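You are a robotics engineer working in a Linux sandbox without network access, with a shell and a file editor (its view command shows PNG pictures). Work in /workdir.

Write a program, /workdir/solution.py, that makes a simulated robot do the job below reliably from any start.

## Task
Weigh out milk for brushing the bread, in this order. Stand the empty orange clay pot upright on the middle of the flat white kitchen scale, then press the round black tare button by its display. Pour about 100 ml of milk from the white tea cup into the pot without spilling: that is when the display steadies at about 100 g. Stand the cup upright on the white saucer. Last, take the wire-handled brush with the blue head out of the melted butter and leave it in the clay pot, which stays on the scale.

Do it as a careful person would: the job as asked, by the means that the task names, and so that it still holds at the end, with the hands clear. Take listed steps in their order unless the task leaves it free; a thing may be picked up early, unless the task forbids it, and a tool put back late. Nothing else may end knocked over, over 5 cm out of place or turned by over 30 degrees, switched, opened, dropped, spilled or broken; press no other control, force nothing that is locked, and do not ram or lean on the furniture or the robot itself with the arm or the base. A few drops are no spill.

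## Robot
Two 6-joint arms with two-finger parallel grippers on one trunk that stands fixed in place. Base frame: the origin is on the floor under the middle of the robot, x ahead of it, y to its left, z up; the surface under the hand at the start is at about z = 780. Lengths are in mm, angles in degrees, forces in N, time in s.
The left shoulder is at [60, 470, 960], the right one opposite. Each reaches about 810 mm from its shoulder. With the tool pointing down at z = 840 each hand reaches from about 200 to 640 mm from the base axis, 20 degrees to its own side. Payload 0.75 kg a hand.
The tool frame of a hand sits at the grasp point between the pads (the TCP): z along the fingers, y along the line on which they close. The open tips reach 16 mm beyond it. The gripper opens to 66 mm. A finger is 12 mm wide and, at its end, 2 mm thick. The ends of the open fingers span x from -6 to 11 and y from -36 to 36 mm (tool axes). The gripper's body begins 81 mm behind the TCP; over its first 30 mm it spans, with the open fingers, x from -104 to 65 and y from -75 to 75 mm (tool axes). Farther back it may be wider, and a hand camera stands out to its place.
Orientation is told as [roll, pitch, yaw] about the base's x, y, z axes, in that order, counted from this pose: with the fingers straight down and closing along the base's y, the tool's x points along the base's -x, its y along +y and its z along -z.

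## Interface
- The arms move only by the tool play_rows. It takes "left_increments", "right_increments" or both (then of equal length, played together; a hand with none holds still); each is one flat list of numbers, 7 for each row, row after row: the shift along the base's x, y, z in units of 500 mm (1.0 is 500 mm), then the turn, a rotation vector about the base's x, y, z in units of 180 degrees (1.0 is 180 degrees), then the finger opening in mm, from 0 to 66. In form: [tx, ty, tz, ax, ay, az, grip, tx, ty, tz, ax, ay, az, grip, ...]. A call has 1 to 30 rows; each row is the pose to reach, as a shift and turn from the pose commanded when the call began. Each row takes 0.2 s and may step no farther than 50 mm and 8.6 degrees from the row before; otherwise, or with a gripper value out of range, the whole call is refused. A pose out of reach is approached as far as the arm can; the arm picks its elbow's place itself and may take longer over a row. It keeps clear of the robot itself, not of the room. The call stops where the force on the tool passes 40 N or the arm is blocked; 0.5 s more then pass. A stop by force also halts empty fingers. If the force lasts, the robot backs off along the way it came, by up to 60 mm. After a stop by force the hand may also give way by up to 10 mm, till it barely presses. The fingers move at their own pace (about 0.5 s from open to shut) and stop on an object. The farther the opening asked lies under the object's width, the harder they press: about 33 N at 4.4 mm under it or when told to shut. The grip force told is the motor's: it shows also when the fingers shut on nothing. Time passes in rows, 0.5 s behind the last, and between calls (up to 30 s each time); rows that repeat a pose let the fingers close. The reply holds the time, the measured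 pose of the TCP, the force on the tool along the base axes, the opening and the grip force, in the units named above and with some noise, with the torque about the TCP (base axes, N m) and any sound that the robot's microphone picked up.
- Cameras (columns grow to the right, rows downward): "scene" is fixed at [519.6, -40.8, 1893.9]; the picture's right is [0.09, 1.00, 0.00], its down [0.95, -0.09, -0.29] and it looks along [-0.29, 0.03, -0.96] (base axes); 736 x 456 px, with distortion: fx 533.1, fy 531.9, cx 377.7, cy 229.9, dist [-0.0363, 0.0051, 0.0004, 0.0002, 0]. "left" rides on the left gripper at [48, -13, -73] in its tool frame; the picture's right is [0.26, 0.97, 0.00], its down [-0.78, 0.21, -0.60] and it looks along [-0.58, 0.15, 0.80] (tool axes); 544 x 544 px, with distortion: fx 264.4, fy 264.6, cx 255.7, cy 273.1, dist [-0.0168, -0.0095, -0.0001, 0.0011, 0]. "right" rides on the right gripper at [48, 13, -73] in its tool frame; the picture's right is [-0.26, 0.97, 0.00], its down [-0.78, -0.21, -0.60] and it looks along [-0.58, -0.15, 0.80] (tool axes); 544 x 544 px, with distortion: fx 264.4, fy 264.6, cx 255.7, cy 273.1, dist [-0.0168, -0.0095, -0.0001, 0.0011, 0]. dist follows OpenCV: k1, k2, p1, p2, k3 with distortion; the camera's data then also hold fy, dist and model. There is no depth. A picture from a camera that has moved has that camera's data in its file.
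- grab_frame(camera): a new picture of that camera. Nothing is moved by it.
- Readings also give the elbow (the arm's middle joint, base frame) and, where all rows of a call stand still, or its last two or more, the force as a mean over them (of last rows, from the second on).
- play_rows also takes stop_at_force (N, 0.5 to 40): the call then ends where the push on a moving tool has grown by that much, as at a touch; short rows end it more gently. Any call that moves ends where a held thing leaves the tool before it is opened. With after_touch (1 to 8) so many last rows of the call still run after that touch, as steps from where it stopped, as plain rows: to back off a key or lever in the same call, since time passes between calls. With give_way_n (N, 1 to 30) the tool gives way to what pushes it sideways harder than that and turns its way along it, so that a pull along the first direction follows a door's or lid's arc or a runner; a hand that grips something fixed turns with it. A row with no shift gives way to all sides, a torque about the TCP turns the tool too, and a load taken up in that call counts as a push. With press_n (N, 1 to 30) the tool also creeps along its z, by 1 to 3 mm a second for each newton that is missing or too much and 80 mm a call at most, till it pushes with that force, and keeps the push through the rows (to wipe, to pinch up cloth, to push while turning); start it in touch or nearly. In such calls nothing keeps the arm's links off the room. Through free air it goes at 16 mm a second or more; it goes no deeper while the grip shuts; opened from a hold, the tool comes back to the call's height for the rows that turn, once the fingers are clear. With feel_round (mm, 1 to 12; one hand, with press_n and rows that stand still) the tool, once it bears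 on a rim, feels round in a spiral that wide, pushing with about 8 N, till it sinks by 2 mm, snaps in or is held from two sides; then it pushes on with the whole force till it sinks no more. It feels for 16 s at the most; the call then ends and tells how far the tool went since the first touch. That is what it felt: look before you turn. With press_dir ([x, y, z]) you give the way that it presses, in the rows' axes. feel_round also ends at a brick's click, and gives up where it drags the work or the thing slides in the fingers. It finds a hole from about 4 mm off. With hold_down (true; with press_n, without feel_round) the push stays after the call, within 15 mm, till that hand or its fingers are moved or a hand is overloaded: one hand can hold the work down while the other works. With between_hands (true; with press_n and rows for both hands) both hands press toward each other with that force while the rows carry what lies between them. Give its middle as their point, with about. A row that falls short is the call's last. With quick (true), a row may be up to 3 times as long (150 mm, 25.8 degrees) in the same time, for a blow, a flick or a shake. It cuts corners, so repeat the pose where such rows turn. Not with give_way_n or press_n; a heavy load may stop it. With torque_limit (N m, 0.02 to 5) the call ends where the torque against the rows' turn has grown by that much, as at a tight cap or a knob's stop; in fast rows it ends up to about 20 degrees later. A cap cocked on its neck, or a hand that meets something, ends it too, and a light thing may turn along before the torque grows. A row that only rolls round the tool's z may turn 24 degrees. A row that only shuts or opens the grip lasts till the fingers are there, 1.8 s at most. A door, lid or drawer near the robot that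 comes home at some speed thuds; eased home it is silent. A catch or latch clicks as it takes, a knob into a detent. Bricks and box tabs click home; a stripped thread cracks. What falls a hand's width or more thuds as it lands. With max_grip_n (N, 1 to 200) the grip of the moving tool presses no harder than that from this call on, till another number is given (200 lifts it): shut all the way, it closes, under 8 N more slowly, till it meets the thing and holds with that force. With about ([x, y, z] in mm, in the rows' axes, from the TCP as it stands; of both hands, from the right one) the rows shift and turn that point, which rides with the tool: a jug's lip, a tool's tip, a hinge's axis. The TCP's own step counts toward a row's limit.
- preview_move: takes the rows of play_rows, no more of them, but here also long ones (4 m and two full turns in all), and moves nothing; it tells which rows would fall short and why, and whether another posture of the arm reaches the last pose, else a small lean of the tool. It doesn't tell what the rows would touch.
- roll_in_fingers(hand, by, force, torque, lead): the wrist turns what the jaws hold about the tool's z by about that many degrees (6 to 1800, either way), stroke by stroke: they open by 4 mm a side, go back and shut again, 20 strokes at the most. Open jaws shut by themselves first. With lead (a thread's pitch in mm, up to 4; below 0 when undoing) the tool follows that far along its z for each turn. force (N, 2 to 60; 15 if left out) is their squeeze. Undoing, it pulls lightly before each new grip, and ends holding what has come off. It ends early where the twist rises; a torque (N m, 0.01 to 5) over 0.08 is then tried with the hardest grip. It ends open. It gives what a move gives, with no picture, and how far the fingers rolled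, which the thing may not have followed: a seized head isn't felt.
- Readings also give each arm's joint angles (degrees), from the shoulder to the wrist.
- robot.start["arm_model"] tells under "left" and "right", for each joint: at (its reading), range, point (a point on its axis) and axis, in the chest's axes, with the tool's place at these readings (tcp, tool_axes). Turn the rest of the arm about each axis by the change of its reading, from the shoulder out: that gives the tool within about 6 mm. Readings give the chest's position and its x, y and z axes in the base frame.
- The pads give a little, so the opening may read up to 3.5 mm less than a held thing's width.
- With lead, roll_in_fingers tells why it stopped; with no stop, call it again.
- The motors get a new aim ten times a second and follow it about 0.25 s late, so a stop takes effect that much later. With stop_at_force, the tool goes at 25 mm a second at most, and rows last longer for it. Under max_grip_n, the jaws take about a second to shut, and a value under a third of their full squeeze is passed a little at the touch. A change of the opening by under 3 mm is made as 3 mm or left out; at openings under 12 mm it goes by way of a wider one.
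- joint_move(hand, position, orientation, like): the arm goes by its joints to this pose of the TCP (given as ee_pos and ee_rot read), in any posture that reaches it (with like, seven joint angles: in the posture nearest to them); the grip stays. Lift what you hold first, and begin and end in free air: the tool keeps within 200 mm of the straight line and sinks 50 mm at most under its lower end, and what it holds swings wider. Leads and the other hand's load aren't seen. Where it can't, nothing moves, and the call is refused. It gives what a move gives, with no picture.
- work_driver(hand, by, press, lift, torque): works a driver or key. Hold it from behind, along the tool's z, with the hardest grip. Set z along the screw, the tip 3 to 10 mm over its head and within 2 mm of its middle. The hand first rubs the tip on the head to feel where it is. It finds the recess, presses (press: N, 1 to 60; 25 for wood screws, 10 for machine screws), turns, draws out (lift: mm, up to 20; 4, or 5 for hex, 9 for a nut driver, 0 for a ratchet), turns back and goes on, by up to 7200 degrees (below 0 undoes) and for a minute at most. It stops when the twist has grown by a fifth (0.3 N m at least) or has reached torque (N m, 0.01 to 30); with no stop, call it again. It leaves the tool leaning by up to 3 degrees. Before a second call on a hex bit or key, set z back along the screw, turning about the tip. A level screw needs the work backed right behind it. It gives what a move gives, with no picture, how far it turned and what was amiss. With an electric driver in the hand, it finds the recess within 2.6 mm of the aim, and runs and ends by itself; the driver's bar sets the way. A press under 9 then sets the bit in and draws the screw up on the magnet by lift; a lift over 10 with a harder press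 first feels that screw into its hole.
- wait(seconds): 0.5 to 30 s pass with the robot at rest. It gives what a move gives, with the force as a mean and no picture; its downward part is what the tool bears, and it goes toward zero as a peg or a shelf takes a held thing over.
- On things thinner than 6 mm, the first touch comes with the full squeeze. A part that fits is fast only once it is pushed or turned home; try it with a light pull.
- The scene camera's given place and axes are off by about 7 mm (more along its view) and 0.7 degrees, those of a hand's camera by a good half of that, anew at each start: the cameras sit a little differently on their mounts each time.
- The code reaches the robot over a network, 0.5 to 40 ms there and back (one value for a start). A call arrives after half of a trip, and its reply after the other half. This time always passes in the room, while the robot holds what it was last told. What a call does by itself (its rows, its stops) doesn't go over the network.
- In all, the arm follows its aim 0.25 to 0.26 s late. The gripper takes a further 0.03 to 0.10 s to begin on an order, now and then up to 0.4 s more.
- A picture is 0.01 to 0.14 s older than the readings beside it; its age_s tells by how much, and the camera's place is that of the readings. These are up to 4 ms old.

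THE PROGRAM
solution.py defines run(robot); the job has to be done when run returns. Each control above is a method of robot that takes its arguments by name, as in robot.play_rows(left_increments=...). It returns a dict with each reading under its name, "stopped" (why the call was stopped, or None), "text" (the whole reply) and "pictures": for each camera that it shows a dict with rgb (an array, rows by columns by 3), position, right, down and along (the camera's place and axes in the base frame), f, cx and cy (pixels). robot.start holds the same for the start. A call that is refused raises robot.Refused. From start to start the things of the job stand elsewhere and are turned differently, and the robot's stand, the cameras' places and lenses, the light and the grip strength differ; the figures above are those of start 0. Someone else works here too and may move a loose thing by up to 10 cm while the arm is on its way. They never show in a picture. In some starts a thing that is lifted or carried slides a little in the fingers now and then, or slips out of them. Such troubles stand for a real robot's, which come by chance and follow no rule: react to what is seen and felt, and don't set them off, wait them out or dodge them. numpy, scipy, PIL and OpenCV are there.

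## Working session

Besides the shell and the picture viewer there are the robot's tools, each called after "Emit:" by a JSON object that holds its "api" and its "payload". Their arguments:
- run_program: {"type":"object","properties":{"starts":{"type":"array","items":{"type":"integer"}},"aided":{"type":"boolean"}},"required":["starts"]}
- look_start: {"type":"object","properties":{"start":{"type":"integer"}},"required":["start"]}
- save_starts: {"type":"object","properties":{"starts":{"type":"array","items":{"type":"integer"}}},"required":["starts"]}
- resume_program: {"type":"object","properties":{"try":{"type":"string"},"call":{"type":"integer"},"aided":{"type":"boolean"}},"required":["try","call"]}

Start 0 reads:
time_s: 0.0
left_ee_pos: [383.9, 312.9, 1094.3]
left_ee_rot: [0.3, 0.4, 0.0]
left_force: [-0.2, 0.0, -0.8]
left_wrist_torque: [0.01, 0.0, -0.01]
left_grip_width: 66.0
left_finger_force: 0.0
left_joint angles: [25.9, 0.8, 0.0, 82.5, -0.1, 97.3, 25.8]
left_elbow: [118.2, 442.0, 1259.1]
right_ee_pos: [288.2, -32.5, 1046.1]
right_ee_rot: [-0.7, 0.3, 0.0]
right_force: [0.7, 0.8, 0.1]
right_wrist_torque: [-0.04, -0.02, 0.01]
right_grip_width: 66.0
right_finger_force: 0.1
right_joint angles: [62.5, 29.9, 0.0, 49.5, 0.0, 101.4, 62.4]
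right_elbow: [153.0, -291.9, 1190.0]
chest position: [0.0, -0.1, 960.0]
chest axes: [[1.0, -0.0002, 0.0], [0.0002, 1.0, 0.0], [0.0, 0.0, 1.0]]
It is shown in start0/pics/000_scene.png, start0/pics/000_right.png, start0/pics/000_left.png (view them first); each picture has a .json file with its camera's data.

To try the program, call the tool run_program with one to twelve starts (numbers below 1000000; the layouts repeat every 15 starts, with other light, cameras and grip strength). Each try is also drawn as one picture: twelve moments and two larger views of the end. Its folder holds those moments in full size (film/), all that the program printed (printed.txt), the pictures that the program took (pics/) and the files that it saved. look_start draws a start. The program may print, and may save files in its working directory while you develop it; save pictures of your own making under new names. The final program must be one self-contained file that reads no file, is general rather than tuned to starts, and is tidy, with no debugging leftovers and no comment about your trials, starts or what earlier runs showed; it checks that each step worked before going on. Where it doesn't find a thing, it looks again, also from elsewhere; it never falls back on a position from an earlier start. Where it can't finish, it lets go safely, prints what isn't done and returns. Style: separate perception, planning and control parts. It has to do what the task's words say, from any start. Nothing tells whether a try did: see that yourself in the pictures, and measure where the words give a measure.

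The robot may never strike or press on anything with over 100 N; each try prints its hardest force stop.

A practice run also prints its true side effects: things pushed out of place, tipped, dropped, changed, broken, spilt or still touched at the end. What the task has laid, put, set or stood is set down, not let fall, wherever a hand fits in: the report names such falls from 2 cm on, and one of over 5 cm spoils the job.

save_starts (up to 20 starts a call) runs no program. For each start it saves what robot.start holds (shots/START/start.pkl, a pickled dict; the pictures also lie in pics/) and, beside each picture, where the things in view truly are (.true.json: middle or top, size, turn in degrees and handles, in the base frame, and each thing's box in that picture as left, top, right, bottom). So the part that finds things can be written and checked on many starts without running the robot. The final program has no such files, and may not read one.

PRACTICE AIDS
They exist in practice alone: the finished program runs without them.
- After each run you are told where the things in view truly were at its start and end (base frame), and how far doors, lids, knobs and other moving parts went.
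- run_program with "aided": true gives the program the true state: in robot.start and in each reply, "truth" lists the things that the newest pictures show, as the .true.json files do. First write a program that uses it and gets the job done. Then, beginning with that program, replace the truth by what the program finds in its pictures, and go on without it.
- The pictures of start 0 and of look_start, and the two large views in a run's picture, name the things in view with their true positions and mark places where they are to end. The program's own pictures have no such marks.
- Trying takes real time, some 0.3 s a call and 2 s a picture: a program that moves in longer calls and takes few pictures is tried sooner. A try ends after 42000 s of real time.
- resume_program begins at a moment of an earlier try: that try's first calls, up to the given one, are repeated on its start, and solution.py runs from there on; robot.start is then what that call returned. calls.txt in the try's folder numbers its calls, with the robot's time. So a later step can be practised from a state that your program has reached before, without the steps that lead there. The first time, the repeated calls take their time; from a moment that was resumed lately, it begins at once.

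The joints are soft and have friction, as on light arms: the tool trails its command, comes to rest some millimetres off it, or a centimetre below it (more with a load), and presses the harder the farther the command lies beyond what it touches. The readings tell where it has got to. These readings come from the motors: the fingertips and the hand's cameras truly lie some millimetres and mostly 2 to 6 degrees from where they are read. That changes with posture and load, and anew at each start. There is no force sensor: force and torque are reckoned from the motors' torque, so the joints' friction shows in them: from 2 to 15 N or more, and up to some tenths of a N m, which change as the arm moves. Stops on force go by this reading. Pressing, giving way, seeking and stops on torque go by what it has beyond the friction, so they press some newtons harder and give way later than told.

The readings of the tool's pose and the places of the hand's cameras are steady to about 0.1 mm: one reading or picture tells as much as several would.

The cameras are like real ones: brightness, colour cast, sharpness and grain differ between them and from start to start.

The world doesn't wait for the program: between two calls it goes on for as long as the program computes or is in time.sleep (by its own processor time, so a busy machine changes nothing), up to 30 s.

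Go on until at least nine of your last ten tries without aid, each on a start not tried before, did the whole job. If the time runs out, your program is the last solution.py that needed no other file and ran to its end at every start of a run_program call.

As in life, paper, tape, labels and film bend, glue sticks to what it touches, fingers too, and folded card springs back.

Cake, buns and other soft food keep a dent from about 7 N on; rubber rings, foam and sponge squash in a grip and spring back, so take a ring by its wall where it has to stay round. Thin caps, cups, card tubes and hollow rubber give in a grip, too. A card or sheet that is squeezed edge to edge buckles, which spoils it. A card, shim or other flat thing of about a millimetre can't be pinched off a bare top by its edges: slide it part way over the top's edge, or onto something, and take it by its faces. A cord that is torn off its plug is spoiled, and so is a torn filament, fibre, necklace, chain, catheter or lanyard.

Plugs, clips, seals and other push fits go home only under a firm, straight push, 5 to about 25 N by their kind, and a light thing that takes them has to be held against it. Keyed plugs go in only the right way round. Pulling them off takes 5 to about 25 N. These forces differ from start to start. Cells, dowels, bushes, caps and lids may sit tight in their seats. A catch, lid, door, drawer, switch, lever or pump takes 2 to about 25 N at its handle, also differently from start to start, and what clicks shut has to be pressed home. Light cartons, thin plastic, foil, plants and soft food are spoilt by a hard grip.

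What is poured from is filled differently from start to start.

```bash
cd /workdir; ls -laR . | head -60; cat start0/pics/*.json; nproc; free -g; python3 -c "import cv2, scipy, numpy; print(cv2.__version__, scipy.__version__, numpy.__version__)"; pip list 2>/dev/null
```

```text
.:
total 16
drwxr-xr-x  4 agent agent 4096 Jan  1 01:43 .
drwxr-xr-x 22 root  root  4096 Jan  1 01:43 ..
drwxr-xr-x  2 agent agent 4096 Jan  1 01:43 pics
drwxr-xr-x  3 agent agent 4096 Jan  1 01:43 start0

./pics:
total 8
drwxr-xr-x 2 agent agent 4096 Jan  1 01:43 .
drwxr-xr-x 4 agent agent 4096 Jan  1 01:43 ..

./start0:
total 12
drwxr-xr-x 3 agent agent 4096 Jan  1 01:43 .
drwxr-xr-x 4 agent agent 4096 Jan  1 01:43 ..
drwxr-xr-x 2 agent agent 4096 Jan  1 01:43 pics

./start0/pics:
total 1280
drwxr-xr-x 2 agent agent   4096 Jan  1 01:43 .
drwxr-xr-x 3 agent agent   4096 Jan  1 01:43 ..
-rw-r--r-- 1 agent agent    273 Jan  1  1970 000_left.json
-rw-r--r-- 1 agent agent 364222 Jan  1  1970 000_left.png
-rw-r--r-- 1 agent agent    277 Jan  1  1970 000_right.json
-rw-r--r-- 1 agent agent 406723 Jan  1  1970 000_right.png
-rw-r--r-- 1 agent agent    269 Jan  1  1970 000_scene.json
-rw-r--r-- 1 agent agent 512137 Jan  1  1970 000_scene.png
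{"position": [336.1, 299.7, 1166.7], "right": [-0.2545, 0.967, 0.007], "down": [0.7804, 0.2011, 0.592], "along": [0.5711, 0.1561, -0.8059], "f": 264.4, "cx": 255.7, "cy": 273.1, "fy": 264.6, "dist": [-0.0168, -0.0095, -0.0001, 0.0011, 0], "model": "radial", "age_s": 0.028}{"position": [240.5, -19.5, 1118.5], "right": [0.2562, 0.9665, -0.0131], "down": [0.779, -0.1985, 0.5949], "along": [0.5724, -0.1626, -0.8037], "f": 264.4, "cx": 255.7, "cy": 273.1, "fy": 264.6, "dist": [-0.0168, -0.0095, -0.0001, 0.0011, 0], "model": "radial", "age_s": 0.028}{"position": [519.6, -40.8, 1893.9], "right": [0.09, 0.9959, 0.0], "down": [0.9534, -0.0862, -0.2891], "along": [-0.2879, 0.026, -0.9573], "f": 533.1, "cx": 377.7, "cy": 229.9, "fy": 531.9, "dist": [-0.0363, 0.0051, 0.0004, 0.0002, 0], "model": "radial", "age_s": 0.09}2
               total        used        free      shared  buff/cache   available
Mem:               3           0           3           0           0           3
Swap:              0           0           0
4.12.0 1.16.1 2.3.5
```

View /workdir/start0/pics/000_scene.png

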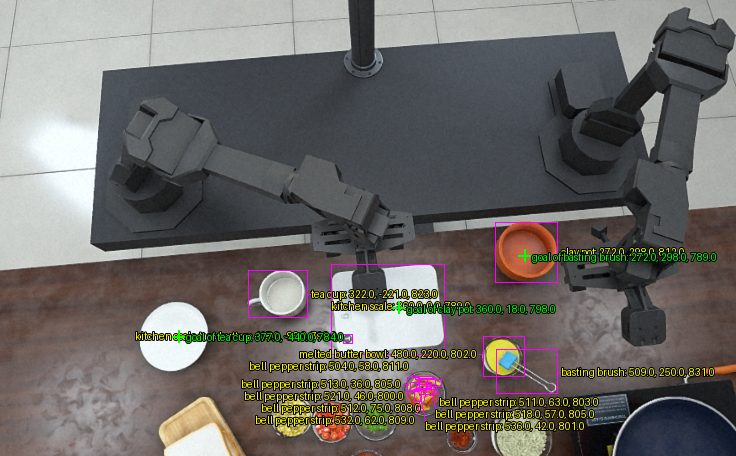

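View /workdir/start0/pics/000_right.png

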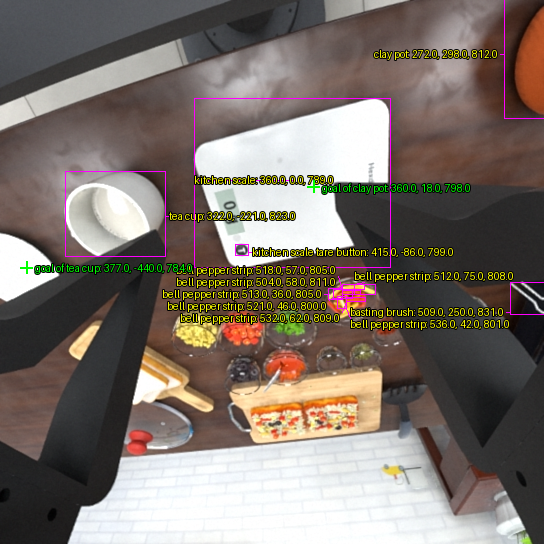

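View /workdir/start0/pics/000_left.png

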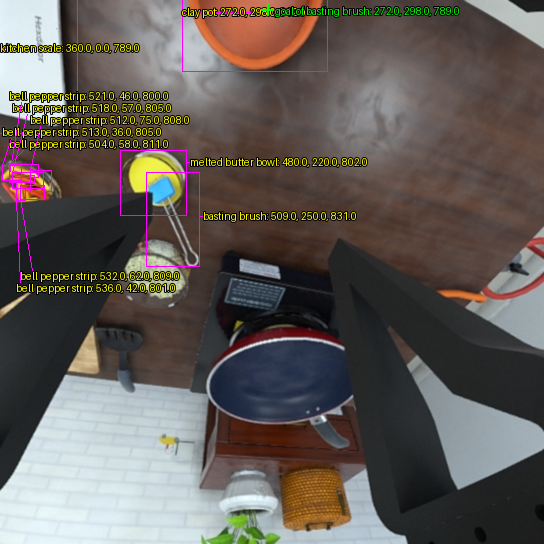

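Emit:
{"api": "save_starts", "payload": {"starts": [0,1,2,3,4,5,6,7,8,9,10,11,12,13,14,15,16,17,18,19]}}

```text
shots/0: start.pkl, pics/000_scene.true.json, pics/000_right.true.json, pics/000_left.true.json
shots/1: start.pkl, pics/000_scene.true.json, pics/000_right.true.json, pics/000_left.true.json
shots/2: start.pkl, pics/000_scene.true.json, pics/000_right.true.json, pics/000_left.true.json
shots/3: start.pkl, pics/000_scene.true.json, pics/000_right.true.json, pics/000_left.true.json
shots/4: start.pkl, pics/000_scene.true.json, pics/000_right.true.json, pics/000_left.true.json
shots/5: start.pkl, pics/000_scene.true.json, pics/000_right.true.json, pics/000_left.true.json
shots/6: start.pkl, pics/000_scene.true.json, pics/000_right.true.json, pics/000_left.true.json
shots/7: start.pkl, pics/000_scene.true.json, pics/000_right.true.json, pics/000_left.true.json
shots/8: start.pkl, pics/000_scene.true.json, pics/000_right.true.json, pics/000_left.true.json
shots/9: start.pkl, pics/000_scene.true.json, pics/000_right.true.json, pics/000_left.true.json
shots/10: start.pkl, pics/000_scene.true.json, pics/000_right.true.json, pics/000_left.true.json
shots/11: start.pkl, pics/000_scene.true.json, pics/000_right.true.json, pics/000_left.true.json
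shots/12: start.pkl, pics/000_scene.true.json, pics/000_right.true.json, pics/000_left.true.json
shots/13: start.pkl, pics/000_scene.true.json, pics/000_right.true.json, pics/000_left.true.json
shots/14: start.pkl, pics/000_scene.true.json, pics/000_right.true.json, pics/000_left.true.json
shots/15: start.pkl, pics/000_scene.true.json, pics/000_right.true.json, pics/000_left.true.json
shots/16: start.pkl, pics/000_scene.true.json, pics/000_right.true.json, pics/000_left.true.json
shots/17: start.pkl, pics/000_scene.true.json, pics/000_right.true.json, pics/000_left.true.json
shots/18: start.pkl, pics/000_scene.true.json, pics/000_right.true.json, pics/000_left.true.json
shots/19: start.pkl, pics/000_scene.true.json, pics/000_right.true.json, pics/000_left.true.json
```

```bash
cd /workdir; ls shots/0 shots/0/pics; cat shots/0/pics/000_scene.true.json; echo; python3 -c "
import pickle
d=pickle.load(open('shots/0/start.pkl','rb'))
for k,v in d.items():
    if k=='pictures':
        for c,p in v.items(): print(c,{a:(b if a!='rgb' else b.shape) for a,b in p.items()})
    else: print(k,repr(v))
"
```

```text
shots/0:
pics
start.pkl

shots/0/pics:
000_left.json
000_left.png
000_left.true.json
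000_right.json
000_right.png
000_right.true.json
000_scene.json
000_scene.png
000_scene.true.json
{"time_s": 0.0, "things": [{"name": "clay pot", "centre": [272.0, 298.0, 812.0], "size": [120.0, 117.0, 63.0], "yaw": -71.0, "tilt": 0, "foot_top_z": [780.0, 843.0], "box": [495, 222, 557, 282]}, {"name": "kitchen scale pan", "top": [360.0, 18.0, 798.0], "size": [146.0, 140.0], "yaw": 0.0}, {"name": "kitchen scale tare button", "centre": [415.0, -86.0, 799.0], "handles": [[415.0, -86.0, 801.0]], "moves": "slides", "axis": [0.0, 0.0, -1.0], "now": -0.0, "shut_open": [0.0, 2.0], "box": [343, 334, 352, 343]}, {"name": "tea cup", "centre": [322.0, -221.0, 823.0], "size": [122.0, 86.0, 85.0], "yaw": -83.0, "tilt": 0, "foot_top_z": [780.0, 865.0], "box": [248, 270, 307, 317]}, {"name": "saucer", "top": [377.0, -440.0, 784.0], "size": [69.0, 69.0], "yaw": 20.0}, {"name": "basting brush", "centre": [509.0, 250.0, 831.0], "size": [148.0, 34.0, 9.0], "yaw": 44.0, "tilt": 36, "foot_top_z": [784.0, 878.0], "box": [496, 349, 557, 393]}, {"name": "kitchen scale", "centre": [360.0, 0.0, 789.0], "size": [170.0, 220.0, 18.0], "yaw": 0.0, "tilt": 0, "foot_top_z": [780.0, 798.0], "box": [331, 264, 444, 354]}, {"name": "melted butter bowl", "centre": [480.0, 220.0, 802.0], "size": [77.0, 75.0, 43.0], "yaw": -90.0, "tilt": 0, "foot_top_z": [780.0, 823.0], "box": [483, 336, 524, 376]}, {"name": "bell pepper strip", "centre": [504.0, 58.0, 811.0], "size": [32.0, 6.0, 5.0], "yaw": 83.0, "tilt": 18, "foot_top_z": [808.0, 815.0], "box": [415, 376, 432, 379]}, {"name": "bell pepper strip", "centre": [513.0, 36.0, 805.0], "size": [34.0, 6.0, 5.0], "yaw": -47.0, "tilt": 26, "foot_top_z": [801.0, 809.0], "box": [407, 377, 419, 391]}, {"name": "bell pepper strip", "centre": [511.0, 63.0, 803.0], "size": [33.0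, 6.0, 5.0], "yaw": -111.0, "tilt": 39, "foot_top_z": [797.0, 809.0], "box": [418, 378, 435, 384]}, {"name": "bell pepper strip", "centre": [512.0, 75.0, 808.0], "size": [34.0, 6.0, 5.0], "yaw": 56.0, "tilt": 39, "foot_top_z": [800.0, 817.0], "box": [427, 379, 441, 386]}, {"name": "bell pepper strip", "centre": [518.0, 57.0, 805.0], "size": [32.0, 6.0, 5.0], "yaw": 66.0, "tilt": 159, "foot_top_z": [798.0, 813.0], "box": [416, 382, 431, 388]}, {"name": "bell pepper strip", "centre": [521.0, 46.0, 800.0], "size": [33.0, 6.0, 5.0], "yaw": 109.0, "tilt": 4, "foot_top_z": [797.0, 803.0], "box": [410, 382, 426, 390]}, {"name": "bell pepper strip", "centre": [532.0, 62.0, 809.0], "size": [27.0, 6.0, 5.0], "yaw": -106.0, "tilt": 3, "foot_top_z": [807.0, 812.0], "box": [421, 389, 434, 394]}, {"name": "bell pepper strip", "centre": [536.0, 42.0, 801.0], "size": [26.0, 6.0, 5.0], "yaw": 20.0, "tilt": 150, "foot_top_z": [793.0, 810.0], "box": [414, 389, 421, 401]}]}
stopped None
text 'time_s: 0.0\nleft_ee_pos: [383.9, 312.9, 1094.3]\nleft_ee_rot: [0.3, 0.4, 0.0]\nleft_force: [-0.2, 0.0, -0.8]\nleft_wrist_torque: [0.01, 0.0, -0.01]\nleft_grip_width: 66.0\nleft_finger_force: 0.0\nleft_joint angles: [25.9, 0.8, 0.0, 82.5, -0.1, 97.3, 25.8]\nleft_elbow: [118.2, 442.0, 1259.1]\nright_ee_pos: [288.2, -32.5, 1046.1]\nright_ee_rot: [-0.7, 0.3, 0.0]\nright_force: [0.7, 0.8, 0.1]\nright_wrist_torque: [-0.04, -0.02, 0.01]\nright_grip_width: 66.0\nright_finger_force: 0.1\nright_joint angles: [62.5, 29.9, 0.0, 49.5, 0.0, 101.4, 62.4]\nright_elbow: [153.0, -291.9, 1190.0]\nchest position: [0.0, -0.1, 960.0]\nchest axes: [[1.0, -0.0002, 0.0], [0.0002, 1.0, 0.0], [0.0, 0.0, 1.0]]'
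time_s 0.0
left_ee_pos [383.9, 312.9, 1094.3]
left_ee_rot [0.3, 0.4, 0.0]
left_force [-0.2, 0.0, -0.8]
left_wrist_torque [0.01, 0.0, -0.01]
left_grip_width 66.0
left_finger_force 0.0
left_joint angles [25.9, 0.8, 0.0, 82.5, -0.1, 97.3, 25.8]
left_elbow [118.2, 442.0, 1259.1]
right_ee_pos [288.2, -32.5, 1046.1]
right_ee_rot [-0.7, 0.3, 0.0]
right_force [0.7, 0.8, 0.1]
right_wrist_torque [-0.04, -0.02, 0.01]
right_grip_width 66.0
right_finger_force 0.1
right_joint angles [62.5, 29.9, 0.0, 49.5, 0.0, 101.4, 62.4]
right_elbow [153.0, -291.9, 1190.0]
chest position [0.0, -0.1, 960.0]
chest axes [[1.0, -0.0002, 0.0], [0.0002, 1.0, 0.0], [0.0, 0.0, 1.0]]
scene {'position': array([ 519.6,  -40.8, 1893.9]), 'right': array([0.09  , 0.9959, 0.    ]), 'down': array([ 0.9534, -0.0862, -0.2891]), 'along': array([-0.2879,  0.026 , -0.9573]), 'f': 533.1, 'cx': 377.7, 'cy': 229.9, 'fy': 531.9, 'dist': array([-0.0363,  0.0051,  0.0004,  0.0002,  0.    ]), 'model': 'radial', 'age_s': 0.09, 'rgb': (456, 736, 3)}
right {'position': array([ 240.5,  -19.5, 1118.5]), 'right': array([ 0.2562,  0.9665, -0.0131]), 'down': array([ 0.779 , -0.1985,  0.5949]), 'along': array([ 0.5724, -0.1626, -0.8037]), 'f': 264.4, 'cx': 255.7, 'cy': 273.1, 'fy': 264.6, 'dist': array([-0.0168, -0.0095, -0.0001,  0.0011,  0.    ]), 'model': 'radial', 'age_s': 0.028, 'rgb': (544, 544, 3)}
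left {'position': array([ 336.1,  299.7, 1166.7]), 'right': array([-0.2545,  0.967 ,  0.007 ]), 'down': array([0.7804, 0.2011, 0.592 ]), 'along': array([ 0.5711,  0.1561, -0.8059]), 'f': 264.4, 'cx': 255.7, 'cy': 273.1, 'fy': 264.6, 'dist': array([-0.0168, -0.0095, -0.0001,  0.0011,  0.    ]), 'model': 'radial', 'age_s': 0.028, 'rgb': (544, 544, 3)}
arm_model {'left': {'at': [25.9, 0.83, 0.0, 82.48, -0.06, 97.27, 25.84], 'range': [[-175.0, 175.0], [-104.0, 70.0], [0.0, 0.0], [2.0, 178.0], [-175.0, 175.0], [-105.0, 126.0], [-175.0, 175.0]], 'point': [[60.0, 470.0, -48.0], [60.0, 470.0, 0.0], [60.0, 470.0, 0.0], [117.5, 442.1, 299.1], [296.1, 355.3, 322.4], [385.5, 311.9, 334.1], [384.6, 312.5, 229.3]], 'axis': [[0.0, 0.0, -1.0], [0.4369, 0.8995, 0.0], [0.0, 0.0, 0.0], [0.4369, 0.8995, 0.0], [-0.8934, 0.4339, -0.1165], [0.4367, 0.8996, 0.0011], [0.0086, -0.0054, 0.9999]], 'slides': [False, False, False, False, False, False, False], 'tcp': [383.8, 313.0, 134.3], 'tool_axes': [[-1.0, 0.0001, 0.0078], [0.0002, 1.0, 0.0054], [-0.0078, 0.0054, -1.0]]}, 'right': {'at': [62.47, 29.87, 0.0, 49.49, 0.02, 101.41, 62.37], 'range': [[-175.0, 175.0], [-104.0, 70.0], [0.0, 0.0], [2.0, 178.0], [-175.0, 175.0], [-105.0, 126.0], [-175.0, 175.0]], 'point': [[60.0, -470.0, -48.1], [60.0, -470.0, 0.0], [60.0, -470.0, 0.0], [152.9, -291.7, 230.5], [243.8, -117.4, 267.4], [289.2, -30.3, 285.9], [288.5, -31.5, 181.1]], 'axis': [[0.0, 0.0, 1.0], [-0.8868, 0.4622, 0.0], [0.0, 0.0, 0.0], [-0.8868, 0.4622, 0.0], [0.4543, 0.8715, 0.1846], [-0.8868, 0.4622, 0.0003], [-0.0065, -0.0118, -0.9999]], 'slides': [False, False, False, False, False, False, False], 'tcp': [288.0, -32.6, 86.1], 'tool_axes': [[-1.0, -0.001, 0.0057], [-0.001, 0.9999, -0.0118], [-0.0057, -0.0118, -0.9999]]}}
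```

```bash
cd /workdir; mkdir -p view; python3 -c "
import cv2,numpy as np
for g in range(4):
    ims=[cv2.imread(f'shots/{s}/pics/000_scene.png') for s in range(g*4,g*4+4)]
    for i,s in zip(ims,range(g*4,g*4+4)): cv2.putText(i,str(s),(10,30),0,1,(0,0,255),2)
    print([i.shape for i in ims])
    cv2.imwrite(f'view/m{g}.png',np.vstack([np.hstack(ims[:2]),np.hstack(ims[2:])]))
"
```

```text
[(456, 736, 3), (456, 736, 3), (456, 736, 3), (456, 736, 3)]
[(456, 736, 3), (456, 736, 3), (456, 736, 3), (456, 736, 3)]
[(456, 736, 3), (456, 736, 3), (456, 736, 3), (456, 736, 3)]
[(456, 736, 3), (456, 736, 3), (456, 736, 3), (456, 736, 3)]
```

View /workdir/view/m0.png

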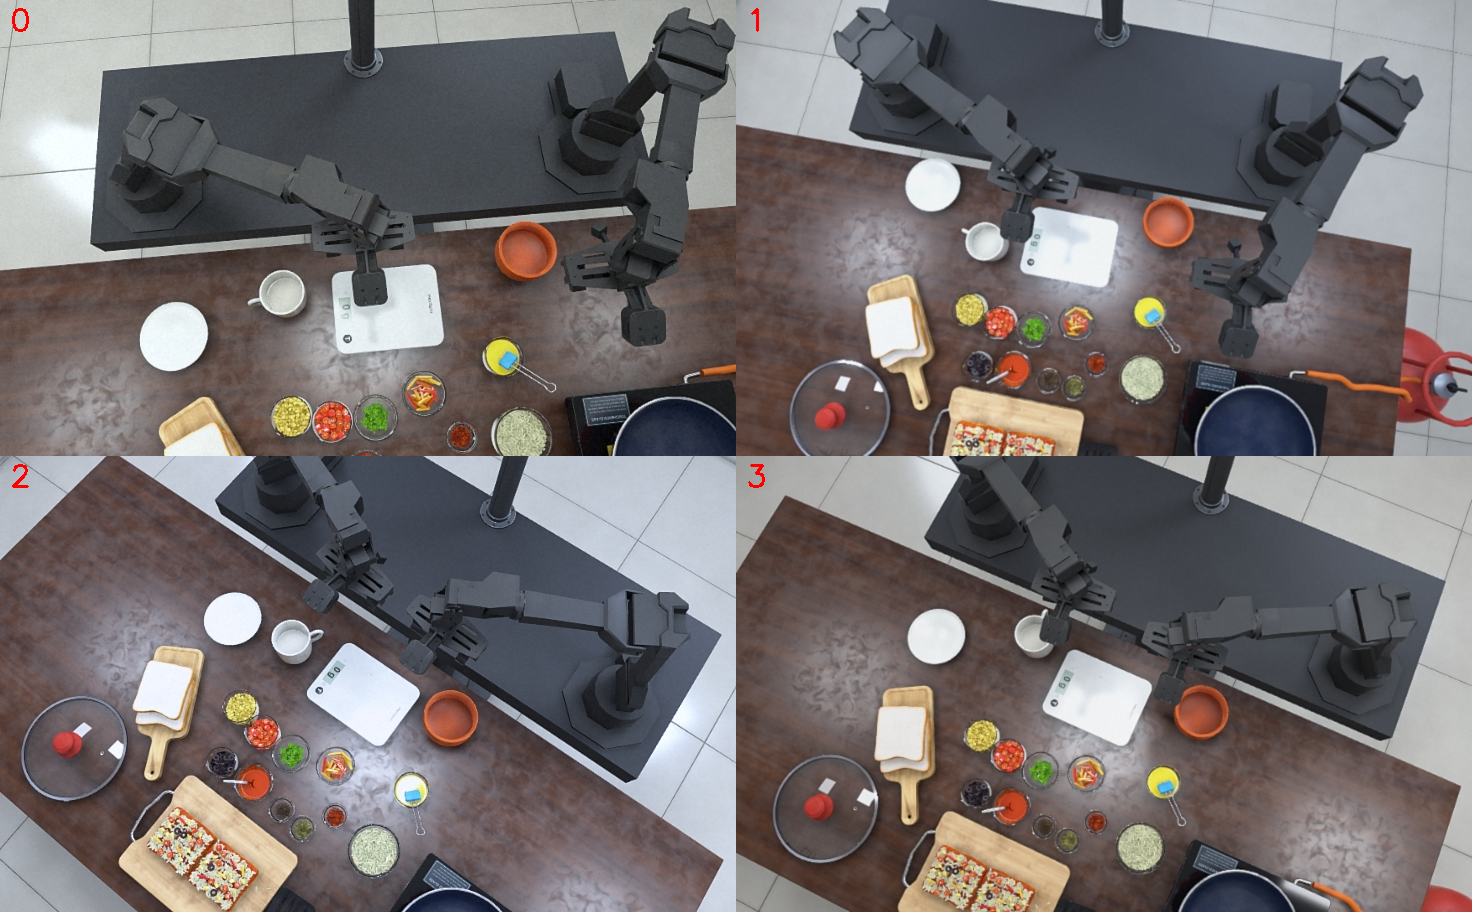

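View /workdir/view/m1.png

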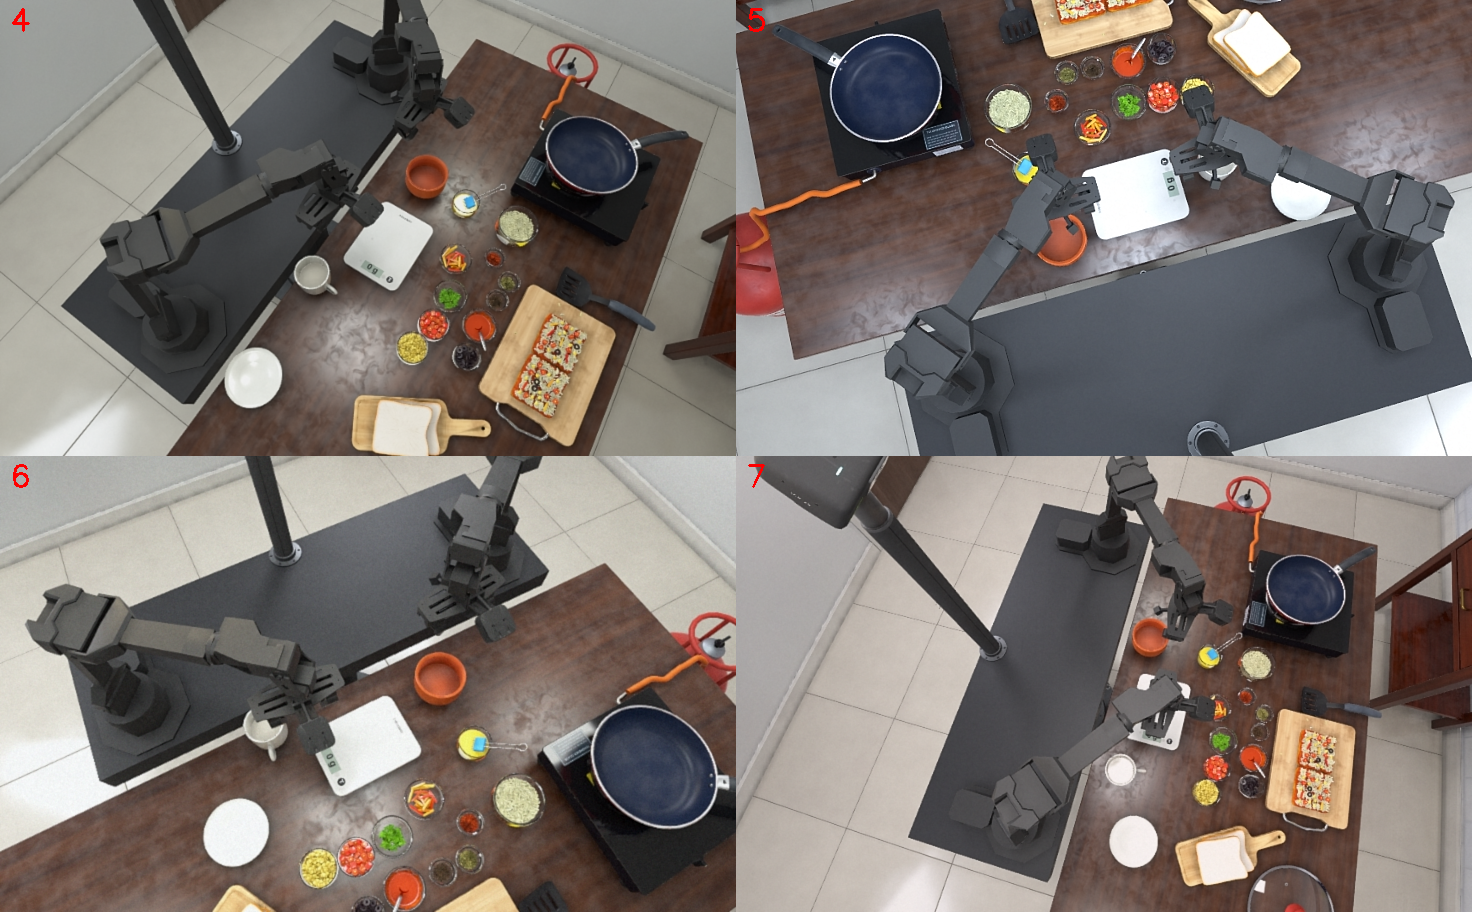

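View /workdir/view/m2.png

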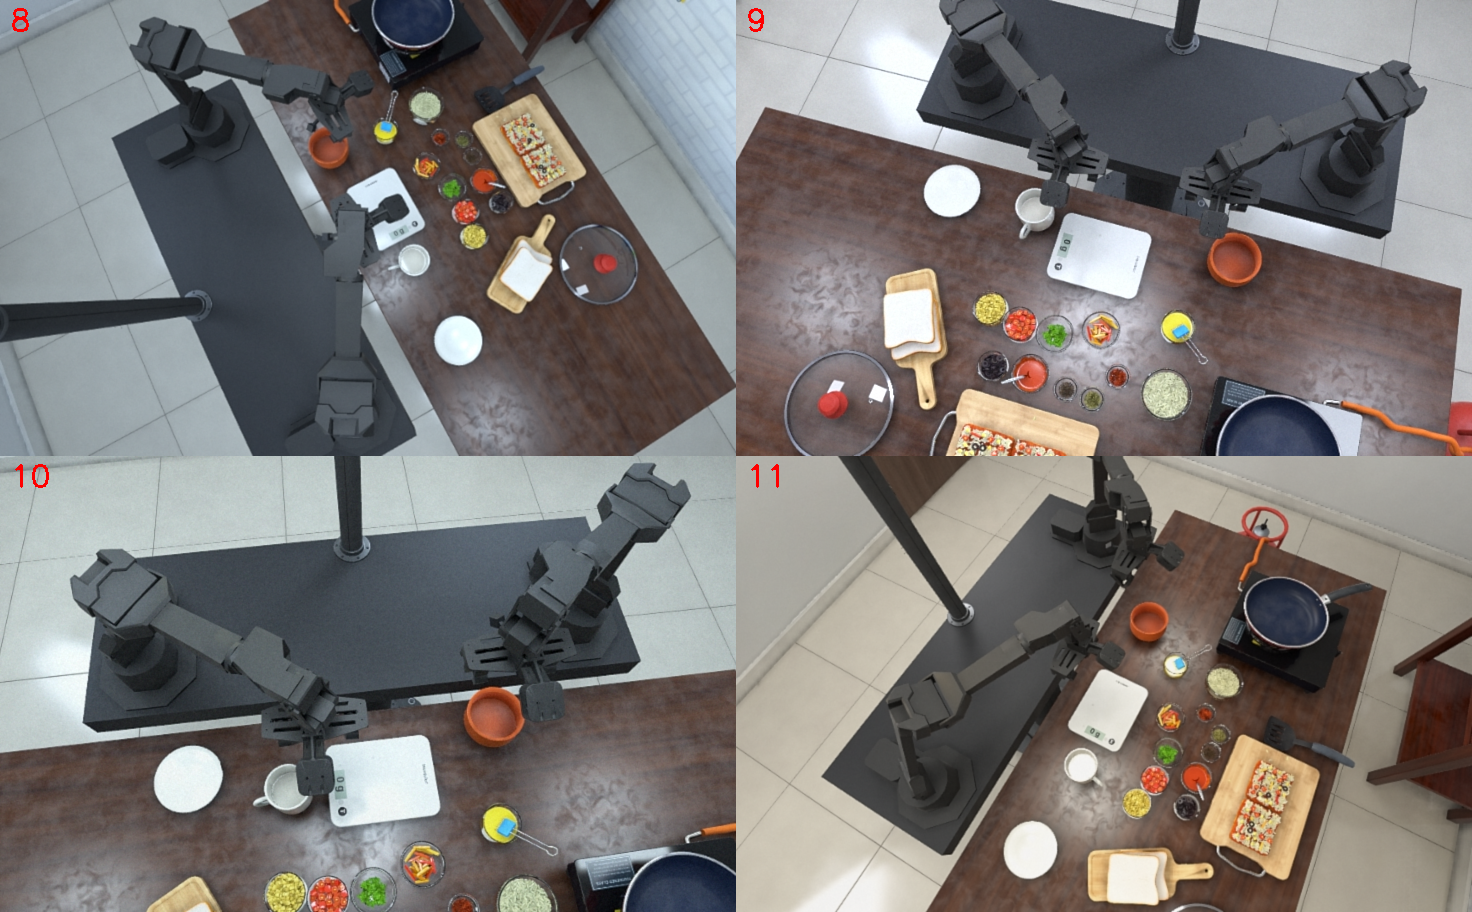

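View /workdir/view/m3.png

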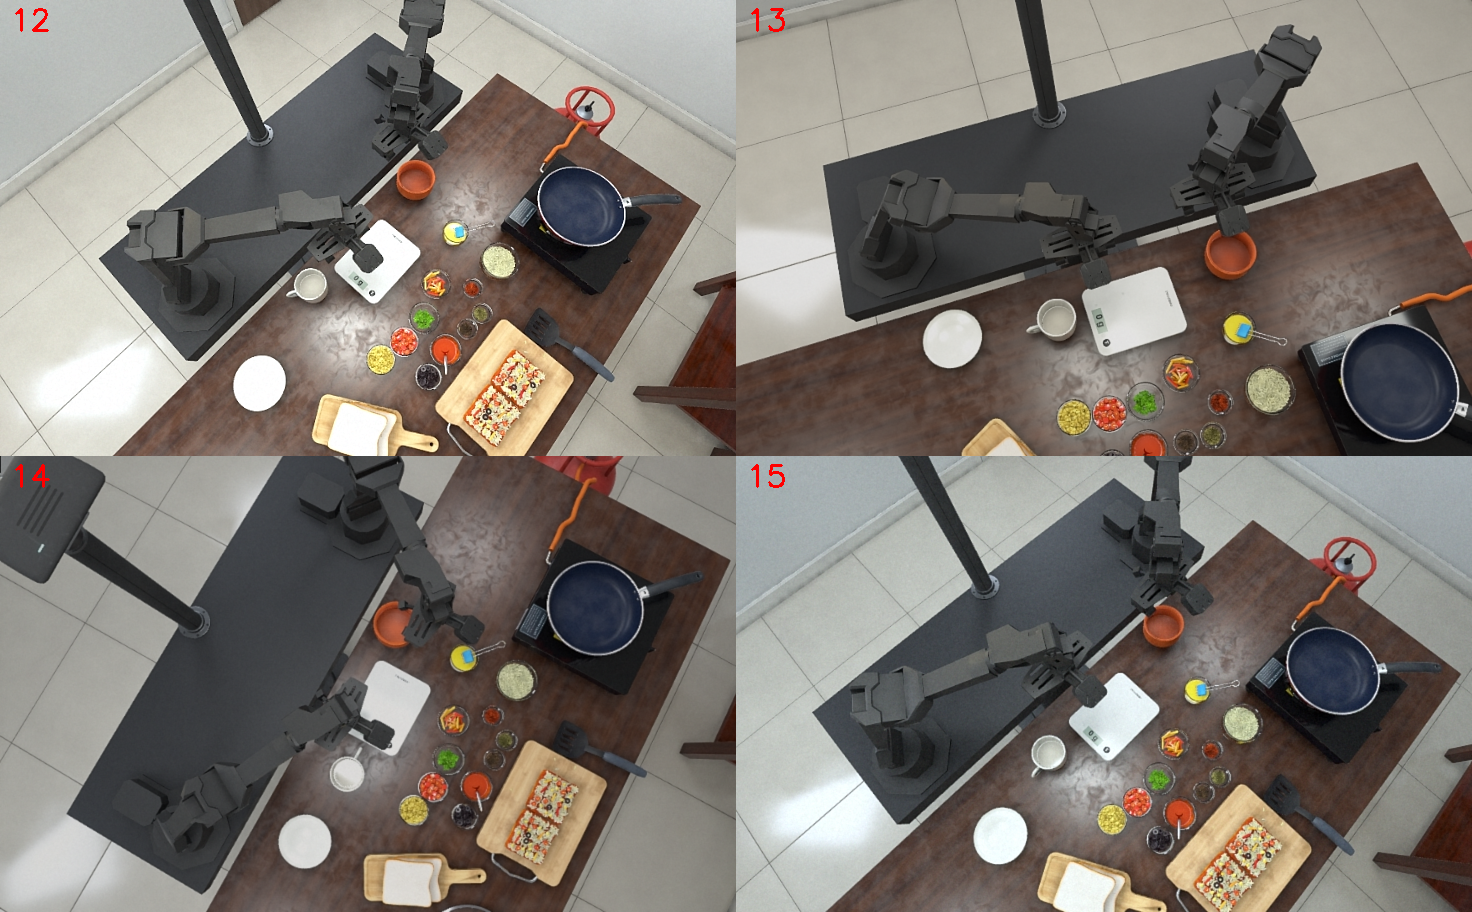

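```bash
cd /workdir; python3 -c "
import json,pickle
for s in range(20):
    T={}
    for c in ['scene','left','right']:
        for t in json.load(open(f'shots/{s}/pics/000_{c}.true.json'))['things']: T[t['name']]=t
    d=pickle.load(open(f'shots/{s}/start.pkl','rb'))
    print(s,'chest',d['chest position'],'L',d['left_ee_pos'],'R',d['right_ee_pos'],'cam',d['scene']['position'], d['scene']['f'])
    o=[]
    for n in ['clay pot','kitchen scale','kitchen scale pan','kitchen scale tare button','tea cup','saucer','basting brush','melted butter bowl']:
        t=T.get(n)
        if t: o.append('%s %s y%s'%(n.split()[-1],[int(v) for v in t.get('centre',t.get('top'))],t.get('yaw'))+(' t%d'%t['tilt'] if n=='basting brush' else ''))
    print('    ',' | '.join(o))
"
```

```text
Traceback (most recent call last):
  File "<string>", line 8, in <module>
    print(s,'chest',d['chest position'],'L',d['left_ee_pos'],'R',d['right_ee_pos'],'cam',d['scene']['position'], d['scene']['f'])
                                                                                         ~^^^^^^^^^
KeyError: 'scene'
```

```bash
cd /workdir; python3 -c "
import json,pickle
for s in range(20):
    T={}
    for c in ['scene','left','right']:
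        for t in json.load(open(f'shots/{s}/pics/000_{c}.true.json'))['things']: T[t['name']]=t
    d=pickle.load(open(f'shots/{s}/start.pkl','rb'))
    P=d['pictures']
    print(s,'chest',d['chest position'],'L',d['left_ee_pos'],'R',d['right_ee_pos'],'cam',P['scene']['position'], P['scene']['f'],P['left']['f'],P['right']['f'],P['left']['rgb'].shape)
    o=[]
    for n in ['clay pot','kitchen scale','kitchen scale pan','kitchen scale tare button','tea cup','saucer','basting brush','melted butter bowl']:
        t=T.get(n)
        if t: o.append('%s %s y%s'%(n.split()[-1],[int(v) for v in t.get('centre',t.get('top'))],t.get('yaw'))+(' t%d'%t['tilt'] if n=='basting brush' else ''))
    print('    ',' | '.join(o))
    print('     ', [T[n]['size'] for n in ['clay pot','tea cup','saucer','basting brush','melted butter bowl','kitchen scale'] if n in T]) if s<4 else 0
"
```

```text
0 chest [0.0, -0.1, 960.0] L [383.9, 312.9, 1094.3] R [288.2, -32.5, 1046.1] cam [ 519.6  -40.8 1893.9] 533.1 264.4 264.4 (544, 544, 3)
     pot [272, 298, 812] y-71.0 | scale [360, 0, 789] y0.0 | pan [360, 18, 798] y0.0 | button [415, -86, 799] yNone | cup [322, -221, 823] y-83.0 | saucer [377, -440, 784] y20.0 | brush [509, 250, 831] y44.0 t36 | bowl [480, 220, 802] y-90.0
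      [[120.0, 117.0, 63.0], [122.0, 86.0, 85.0], [69.0, 69.0], [148.0, 34.0, 9.0], [77.0, 75.0, 43.0], [170.0, 220.0, 18.0]]
1 chest [-0.1, 0.0, 960.0] L [394.6, 310.3, 1084.7] R [287.0, -43.6, 1046.8] cam [ 447.   117.1 1811.8] 414.0 264.4 264.4 (544, 544, 3)
     pot [261, 225, 812] y-33.0 | scale [360, 0, 789] y0.0 | pan [360, 18, 798] y0.0 | button [415, -86, 799] yNone | cup [385, -204, 823] y-106.0 | saucer [268, -375, 784] y179.0 | brush [509, 250, 831] y44.0 t36 | bowl [480, 220, 802] y-90.0
      [[120.0, 117.0, 63.0], [122.0, 86.0, 85.0], [69.0, 69.0], [148.0, 34.0, 9.0], [77.0, 75.0, 43.0], [170.0, 220.0, 18.0]]
2 chest [-0.1, -0.0, 960.1] L [262.1, 126.0, 1076.7] R [279.5, -78.3, 1087.2] cam [ 665.8  269.1 2114.4] 597.3 264.4 264.4 (544, 544, 3)
     pot [299, 198, 812] y174.0 | scale [360, 0, 789] y0.0 | pan [360, 18, 798] y0.0 | button [415, -86, 799] yNone | cup [351, -190, 823] y150.0 | saucer [393, -371, 784] y108.0 | brush [509, 250, 831] y44.0 t36 | bowl [480, 220, 802] y-90.0
      [[120.0, 117.0, 63.0], [122.0, 86.0, 85.0], [69.0, 69.0], [148.0, 34.0, 9.0], [77.0, 75.0, 43.0], [170.0, 220.0, 18.0]]
3 chest [0.1, 0.0, 960.0] L [275.1, 92.4, 1070.5] R [262.2, -124.7, 1073.0] cam [ 602.8  107.3 2172.2] 597.3 264.4 264.4 (544, 544, 3)
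     pot [300, 185, 812] y29.0 | scale [360, -50, 789] y0.0 | pan [360, -32, 798] y0.0 | button [415, -136, 799] yNone | cup [279, -240, 823] y-174.0 | saucer [383, -470, 784] y91.0 | brush [509, 200, 831] y44.0 t36 | bowl [480, 170, 802] y-90.0
      [[120.0, 117.0, 63.0], [122.0, 86.0, 85.0], [69.0, 69.0], [148.0, 34.0, 9.0], [77.0, 75.0, 43.0], [170.0, 220.0, 18.0]]
4 chest [-0.0, 0.0, 959.9] L [307.8, 175.7, 1079.5] R [270.3, -104.3, 1076.5] cam [ 538.3 -358.3 1827.7] 404.7 264.4 264.4 (544, 544, 3)
     pot [344, 230, 812] y173.0 | scale [360, 0, 789] y0.0 | pan [360, 18, 798] y0.0 | button [415, -86, 799] yNone | cup [266, -193, 823] y-3.0 | saucer [265, -472, 784] y21.0 | brush [509, 250, 831] y44.0 t36 | bowl [480, 220, 802] y-90.0
5 chest [0.0, 0.1, 960.0] L [317.5, 157.5, 1047.4] R [330.0, -128.7, 1046.8] cam [ 105.7   96.3 2165.8] 597.3 264.4 264.4 (544, 544, 3)
     pot [301, 193, 812] y-90.0 | scale [360, 0, 789] y0.0 | pan [360, 18, 798] y0.0 | button [415, -86, 799] yNone | cup [394, -197, 823] y-5.0 | saucer [264, -372, 784] y8.0 | brush [509, 250, 831] y44.0 t36 | bowl [480, 220, 802] y-90.0
6 chest [-0.1, -0.1, 959.9] L [311.5, 168.5, 1089.1] R [324.6, -141.9, 1046.6] cam [ 634.6 -159.1 1778.8] 440.8 264.4 264.4 (544, 544, 3)
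     pot [307, 181, 812] y65.0 | scale [360, -50, 789] y0.0 | pan [360, -32, 798] y0.0 | button [415, -136, 799] yNone | cup [250, -236, 823] y-13.0 | saucer [405, -383, 784] y1.0 | brush [509, 200, 831] y44.0 t36 | bowl [480, 170, 802] y-90.0
7 chest [-0.1, -0.1, 959.9] L [331.7, 123.5, 1046.6] R [335.7, -113.3, 1046.2] cam [ 284.1 -299.9 1858.6] 339.5 264.4 264.4 (544, 544, 3)
     pot [276, 179, 812] y-151.0 | scale [360, -50, 789] y0.0 | pan [360, -32, 798] y0.0 | button [415, -136, 799] yNone | cup [307, -257, 823] y13.0 | saucer [380, -444, 784] y-136.0 | brush [509, 200, 831] y44.0 t36 | bowl [480, 170, 802] y-90.0
8 chest [-0.1, 0.1, 960.0] L [364.7, 205.7, 1046.8] R [280.1, -75.8, 1083.8] cam [ 275.9 -201.9 1889.8] 360.4 264.4 264.4 (544, 544, 3)
     pot [346, 249, 812] y-59.0 | scale [410, 0, 789] y0.0 | pan [410, 18, 798] y0.0 | button [465, -86, 799] yNone | cup [384, -179, 823] y170.0 | saucer [408, -448, 784] y-58.0 | brush [559, 250, 831] y44.0 t36 | bowl [530, 220, 802] y-90.0
9 chest [0.0, 0.1, 960.2] L [313.0, 165.5, 1047.2] R [331.5, -123.2, 1046.7] cam [ 792.    93.  2154.3] 597.3 264.4 264.4 (544, 544, 3)
     pot [343, 259, 812] y-110.0 | scale [410, -50, 789] y0.0 | pan [410, -32, 798] y0.0 | button [465, -136, 799] yNone | cup [371, -226, 823] y-12.0 | saucer [348, -450, 784] y-138.0 | brush [559, 200, 831] y44.0 t36 | bowl [530, 170, 802] y-90.0
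10 chest [-0.1, 0.1, 959.9] L [301.4, 186.4, 1122.5] R [340.6, -97.2, 1045.5] cam [ 608.2  -48.  1807.7] 502.2 264.4 264.4 (544, 544, 3)
     pot [262, 251, 812] y54.0 | scale [360, 0, 789] y0.0 | pan [360, 18, 798] y0.0 | button [415, -86, 799] yNone | cup [372, -198, 823] y-76.0 | saucer [309, -394, 784] y-84.0 | brush [509, 250, 831] y44.0 t36
11 chest [-0.0, -0.0, 960.0] L [298.6, 190.6, 1108.7] R [283.5, -59.6, 1045.9] cam [ 539.2 -369.7 1849.6] 371.0 264.4 264.4 (544, 544, 3)
     pot [340, 267, 812] y155.0 | scale [360, -50, 789] y0.0 | pan [360, -32, 798] y0.0 | button [415, -136, 799] yNone | cup [396, -247, 823] y-13.0 | saucer [360, -489, 784] y-80.0 | brush [509, 200, 831] y44.0 t36
12 chest [-0.1, 0.1, 960.1] L [268.0, 111.9, 1104.3] R [327.1, -136.0, 1046.6] cam [ 562.2 -297.7 1868.4] 375.3 264.4 264.4 (544, 544, 3)
     pot [276, 223, 812] y47.0 | scale [360, -50, 789] y0.0 | pan [360, -32, 798] y0.0 | button [415, -136, 799] yNone | cup [274, -255, 823] y-119.0 | saucer [353, -517, 784] y-46.0 | brush [509, 200, 831] y44.0 t36
13 chest [0.0, 0.1, 960.0] L [280.8, 216.5, 1137.2] R [286.2, -45.6, 1073.3] cam [ 675.8 -102.9 2184.4] 597.3 264.4 264.4 (544, 544, 3)
     pot [302, 316, 812] y-29.0 | scale [360, 50, 789] y0.0 | pan [360, 68, 798] y0.0 | button [415, -36, 799] yNone | cup [338, -147, 823] y-89.0 | saucer [294, -381, 784] y44.0 | brush [510, 300, 831] y44.0 t36
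14 chest [0.0, 0.1, 959.9] L [348.2, 233.0, 1082.0] R [288.6, -28.6, 1075.3] cam [ 396.1  -51.6 2219.5] 516.0 264.4 264.4 (544, 544, 3)
     pot [274, 259, 812] y119.0 | scale [360, 50, 789] y0.0 | pan [360, 68, 798] y0.0 | button [415, -36, 799] yNone | cup [355, -136, 823] y91.0 | saucer [341, -367, 784] y22.0 | brush [510, 300, 831] y44.0 t36 | bowl [480, 270, 802] y-90.0
15 chest [-0.1, 0.1, 960.2] L [297.3, 193.6, 1107.4] R [279.3, -77.3, 1105.2] cam [ 554.7 -199.9 1872.9] 382.4 264.4 264.4 (544, 544, 3)
     pot [272, 298, 812] y-71.0 | scale [360, 0, 789] y0.0 | pan [360, 18, 798] y0.0 | button [415, -86, 799] yNone | cup [322, -221, 823] y-83.0 | saucer [377, -440, 784] y20.0 | brush [509, 250, 831] y44.0 t36 | bowl [480, 220, 802] y-90.0
16 chest [-0.1, 0.1, 960.0] L [295.2, 196.8, 1121.9] R [283.3, -62.3, 1046.6] cam [ 149.4  -91.1 2183.9] 594.2 264.4 264.4 (544, 544, 3)
     pot [261, 225, 812] y-33.0 | scale [360, 0, 789] y0.0 | pan [360, 18, 798] y0.0 | button [415, -86, 799] yNone | cup [385, -204, 823] y-106.0 | saucer [268, -375, 784] y179.0 | brush [509, 250, 831] y44.0 t36
17 chest [-0.1, 0.1, 960.0] L [314.0, 165.1, 1106.0] R [340.3, -97.3, 1046.3] cam [ 732.4 -241.4 2122.1] 589.1 264.4 264.4 (544, 544, 3)
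     pot [299, 198, 812] y174.0 | scale [360, 0, 789] y0.0 | pan [360, 18, 798] y0.0 | button [415, -86, 799] yNone | cup [351, -190, 823] y150.0 | saucer [393, -371, 784] y108.0 | brush [509, 250, 831] y44.0 t36
18 chest [-0.1, -0.1, 960.0] L [330.0, 129.0, 1046.5] R [338.8, -103.1, 1046.5] cam [ 666.3 -159.  1803.2] 514.7 264.4 264.4 (544, 544, 3)
     pot [300, 185, 812] y29.0 | scale [360, -50, 789] y0.0 | pan [360, -32, 798] y0.0 | button [415, -136, 799] yNone | cup [279, -240, 823] y-174.0 | saucer [383, -470, 784] y91.0 | brush [509, 200, 831] y44.0 t36 | bowl [480, 170, 802] y-90.0
19 chest [-0.1, -0.2, 960.0] L [317.0, 158.9, 1046.9] R [284.3, -54.8, 1046.2] cam [ 658.6 -259.2 1813.1] 493.2 264.4 264.4 (544, 544, 3)
     pot [344, 230, 812] y173.0 | scale [360, 0, 789] y0.0 | pan [360, 18, 798] y0.0 | button [415, -86, 799] yNone | cup [266, -193, 823] y-3.0 | saucer [265, -472, 784] y21.0 | brush [509, 250, 831] y44.0 t36 | bowl [480, 220, 802] y-90.0
```

```bash
cd /workdir; python3 -c "
import cv2,numpy as np
ims=[cv2.imread(f'shots/{s}/pics/000_right.png') for s in [0,2,3,4,7,14]]
cv2.imwrite('view/a.png',np.vstack([np.hstack(ims[:3]),np.hstack(ims[3:])]))
ims=[cv2.imread(f'shots/{s}/pics/000_left.png') for s in [0,2,3,4,7,14]]
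cv2.imwrite('view/b.png',np.vstack([np.hstack(ims[:3]),np.hstack(ims[3:])]))
"
```

```text
(no output)
```

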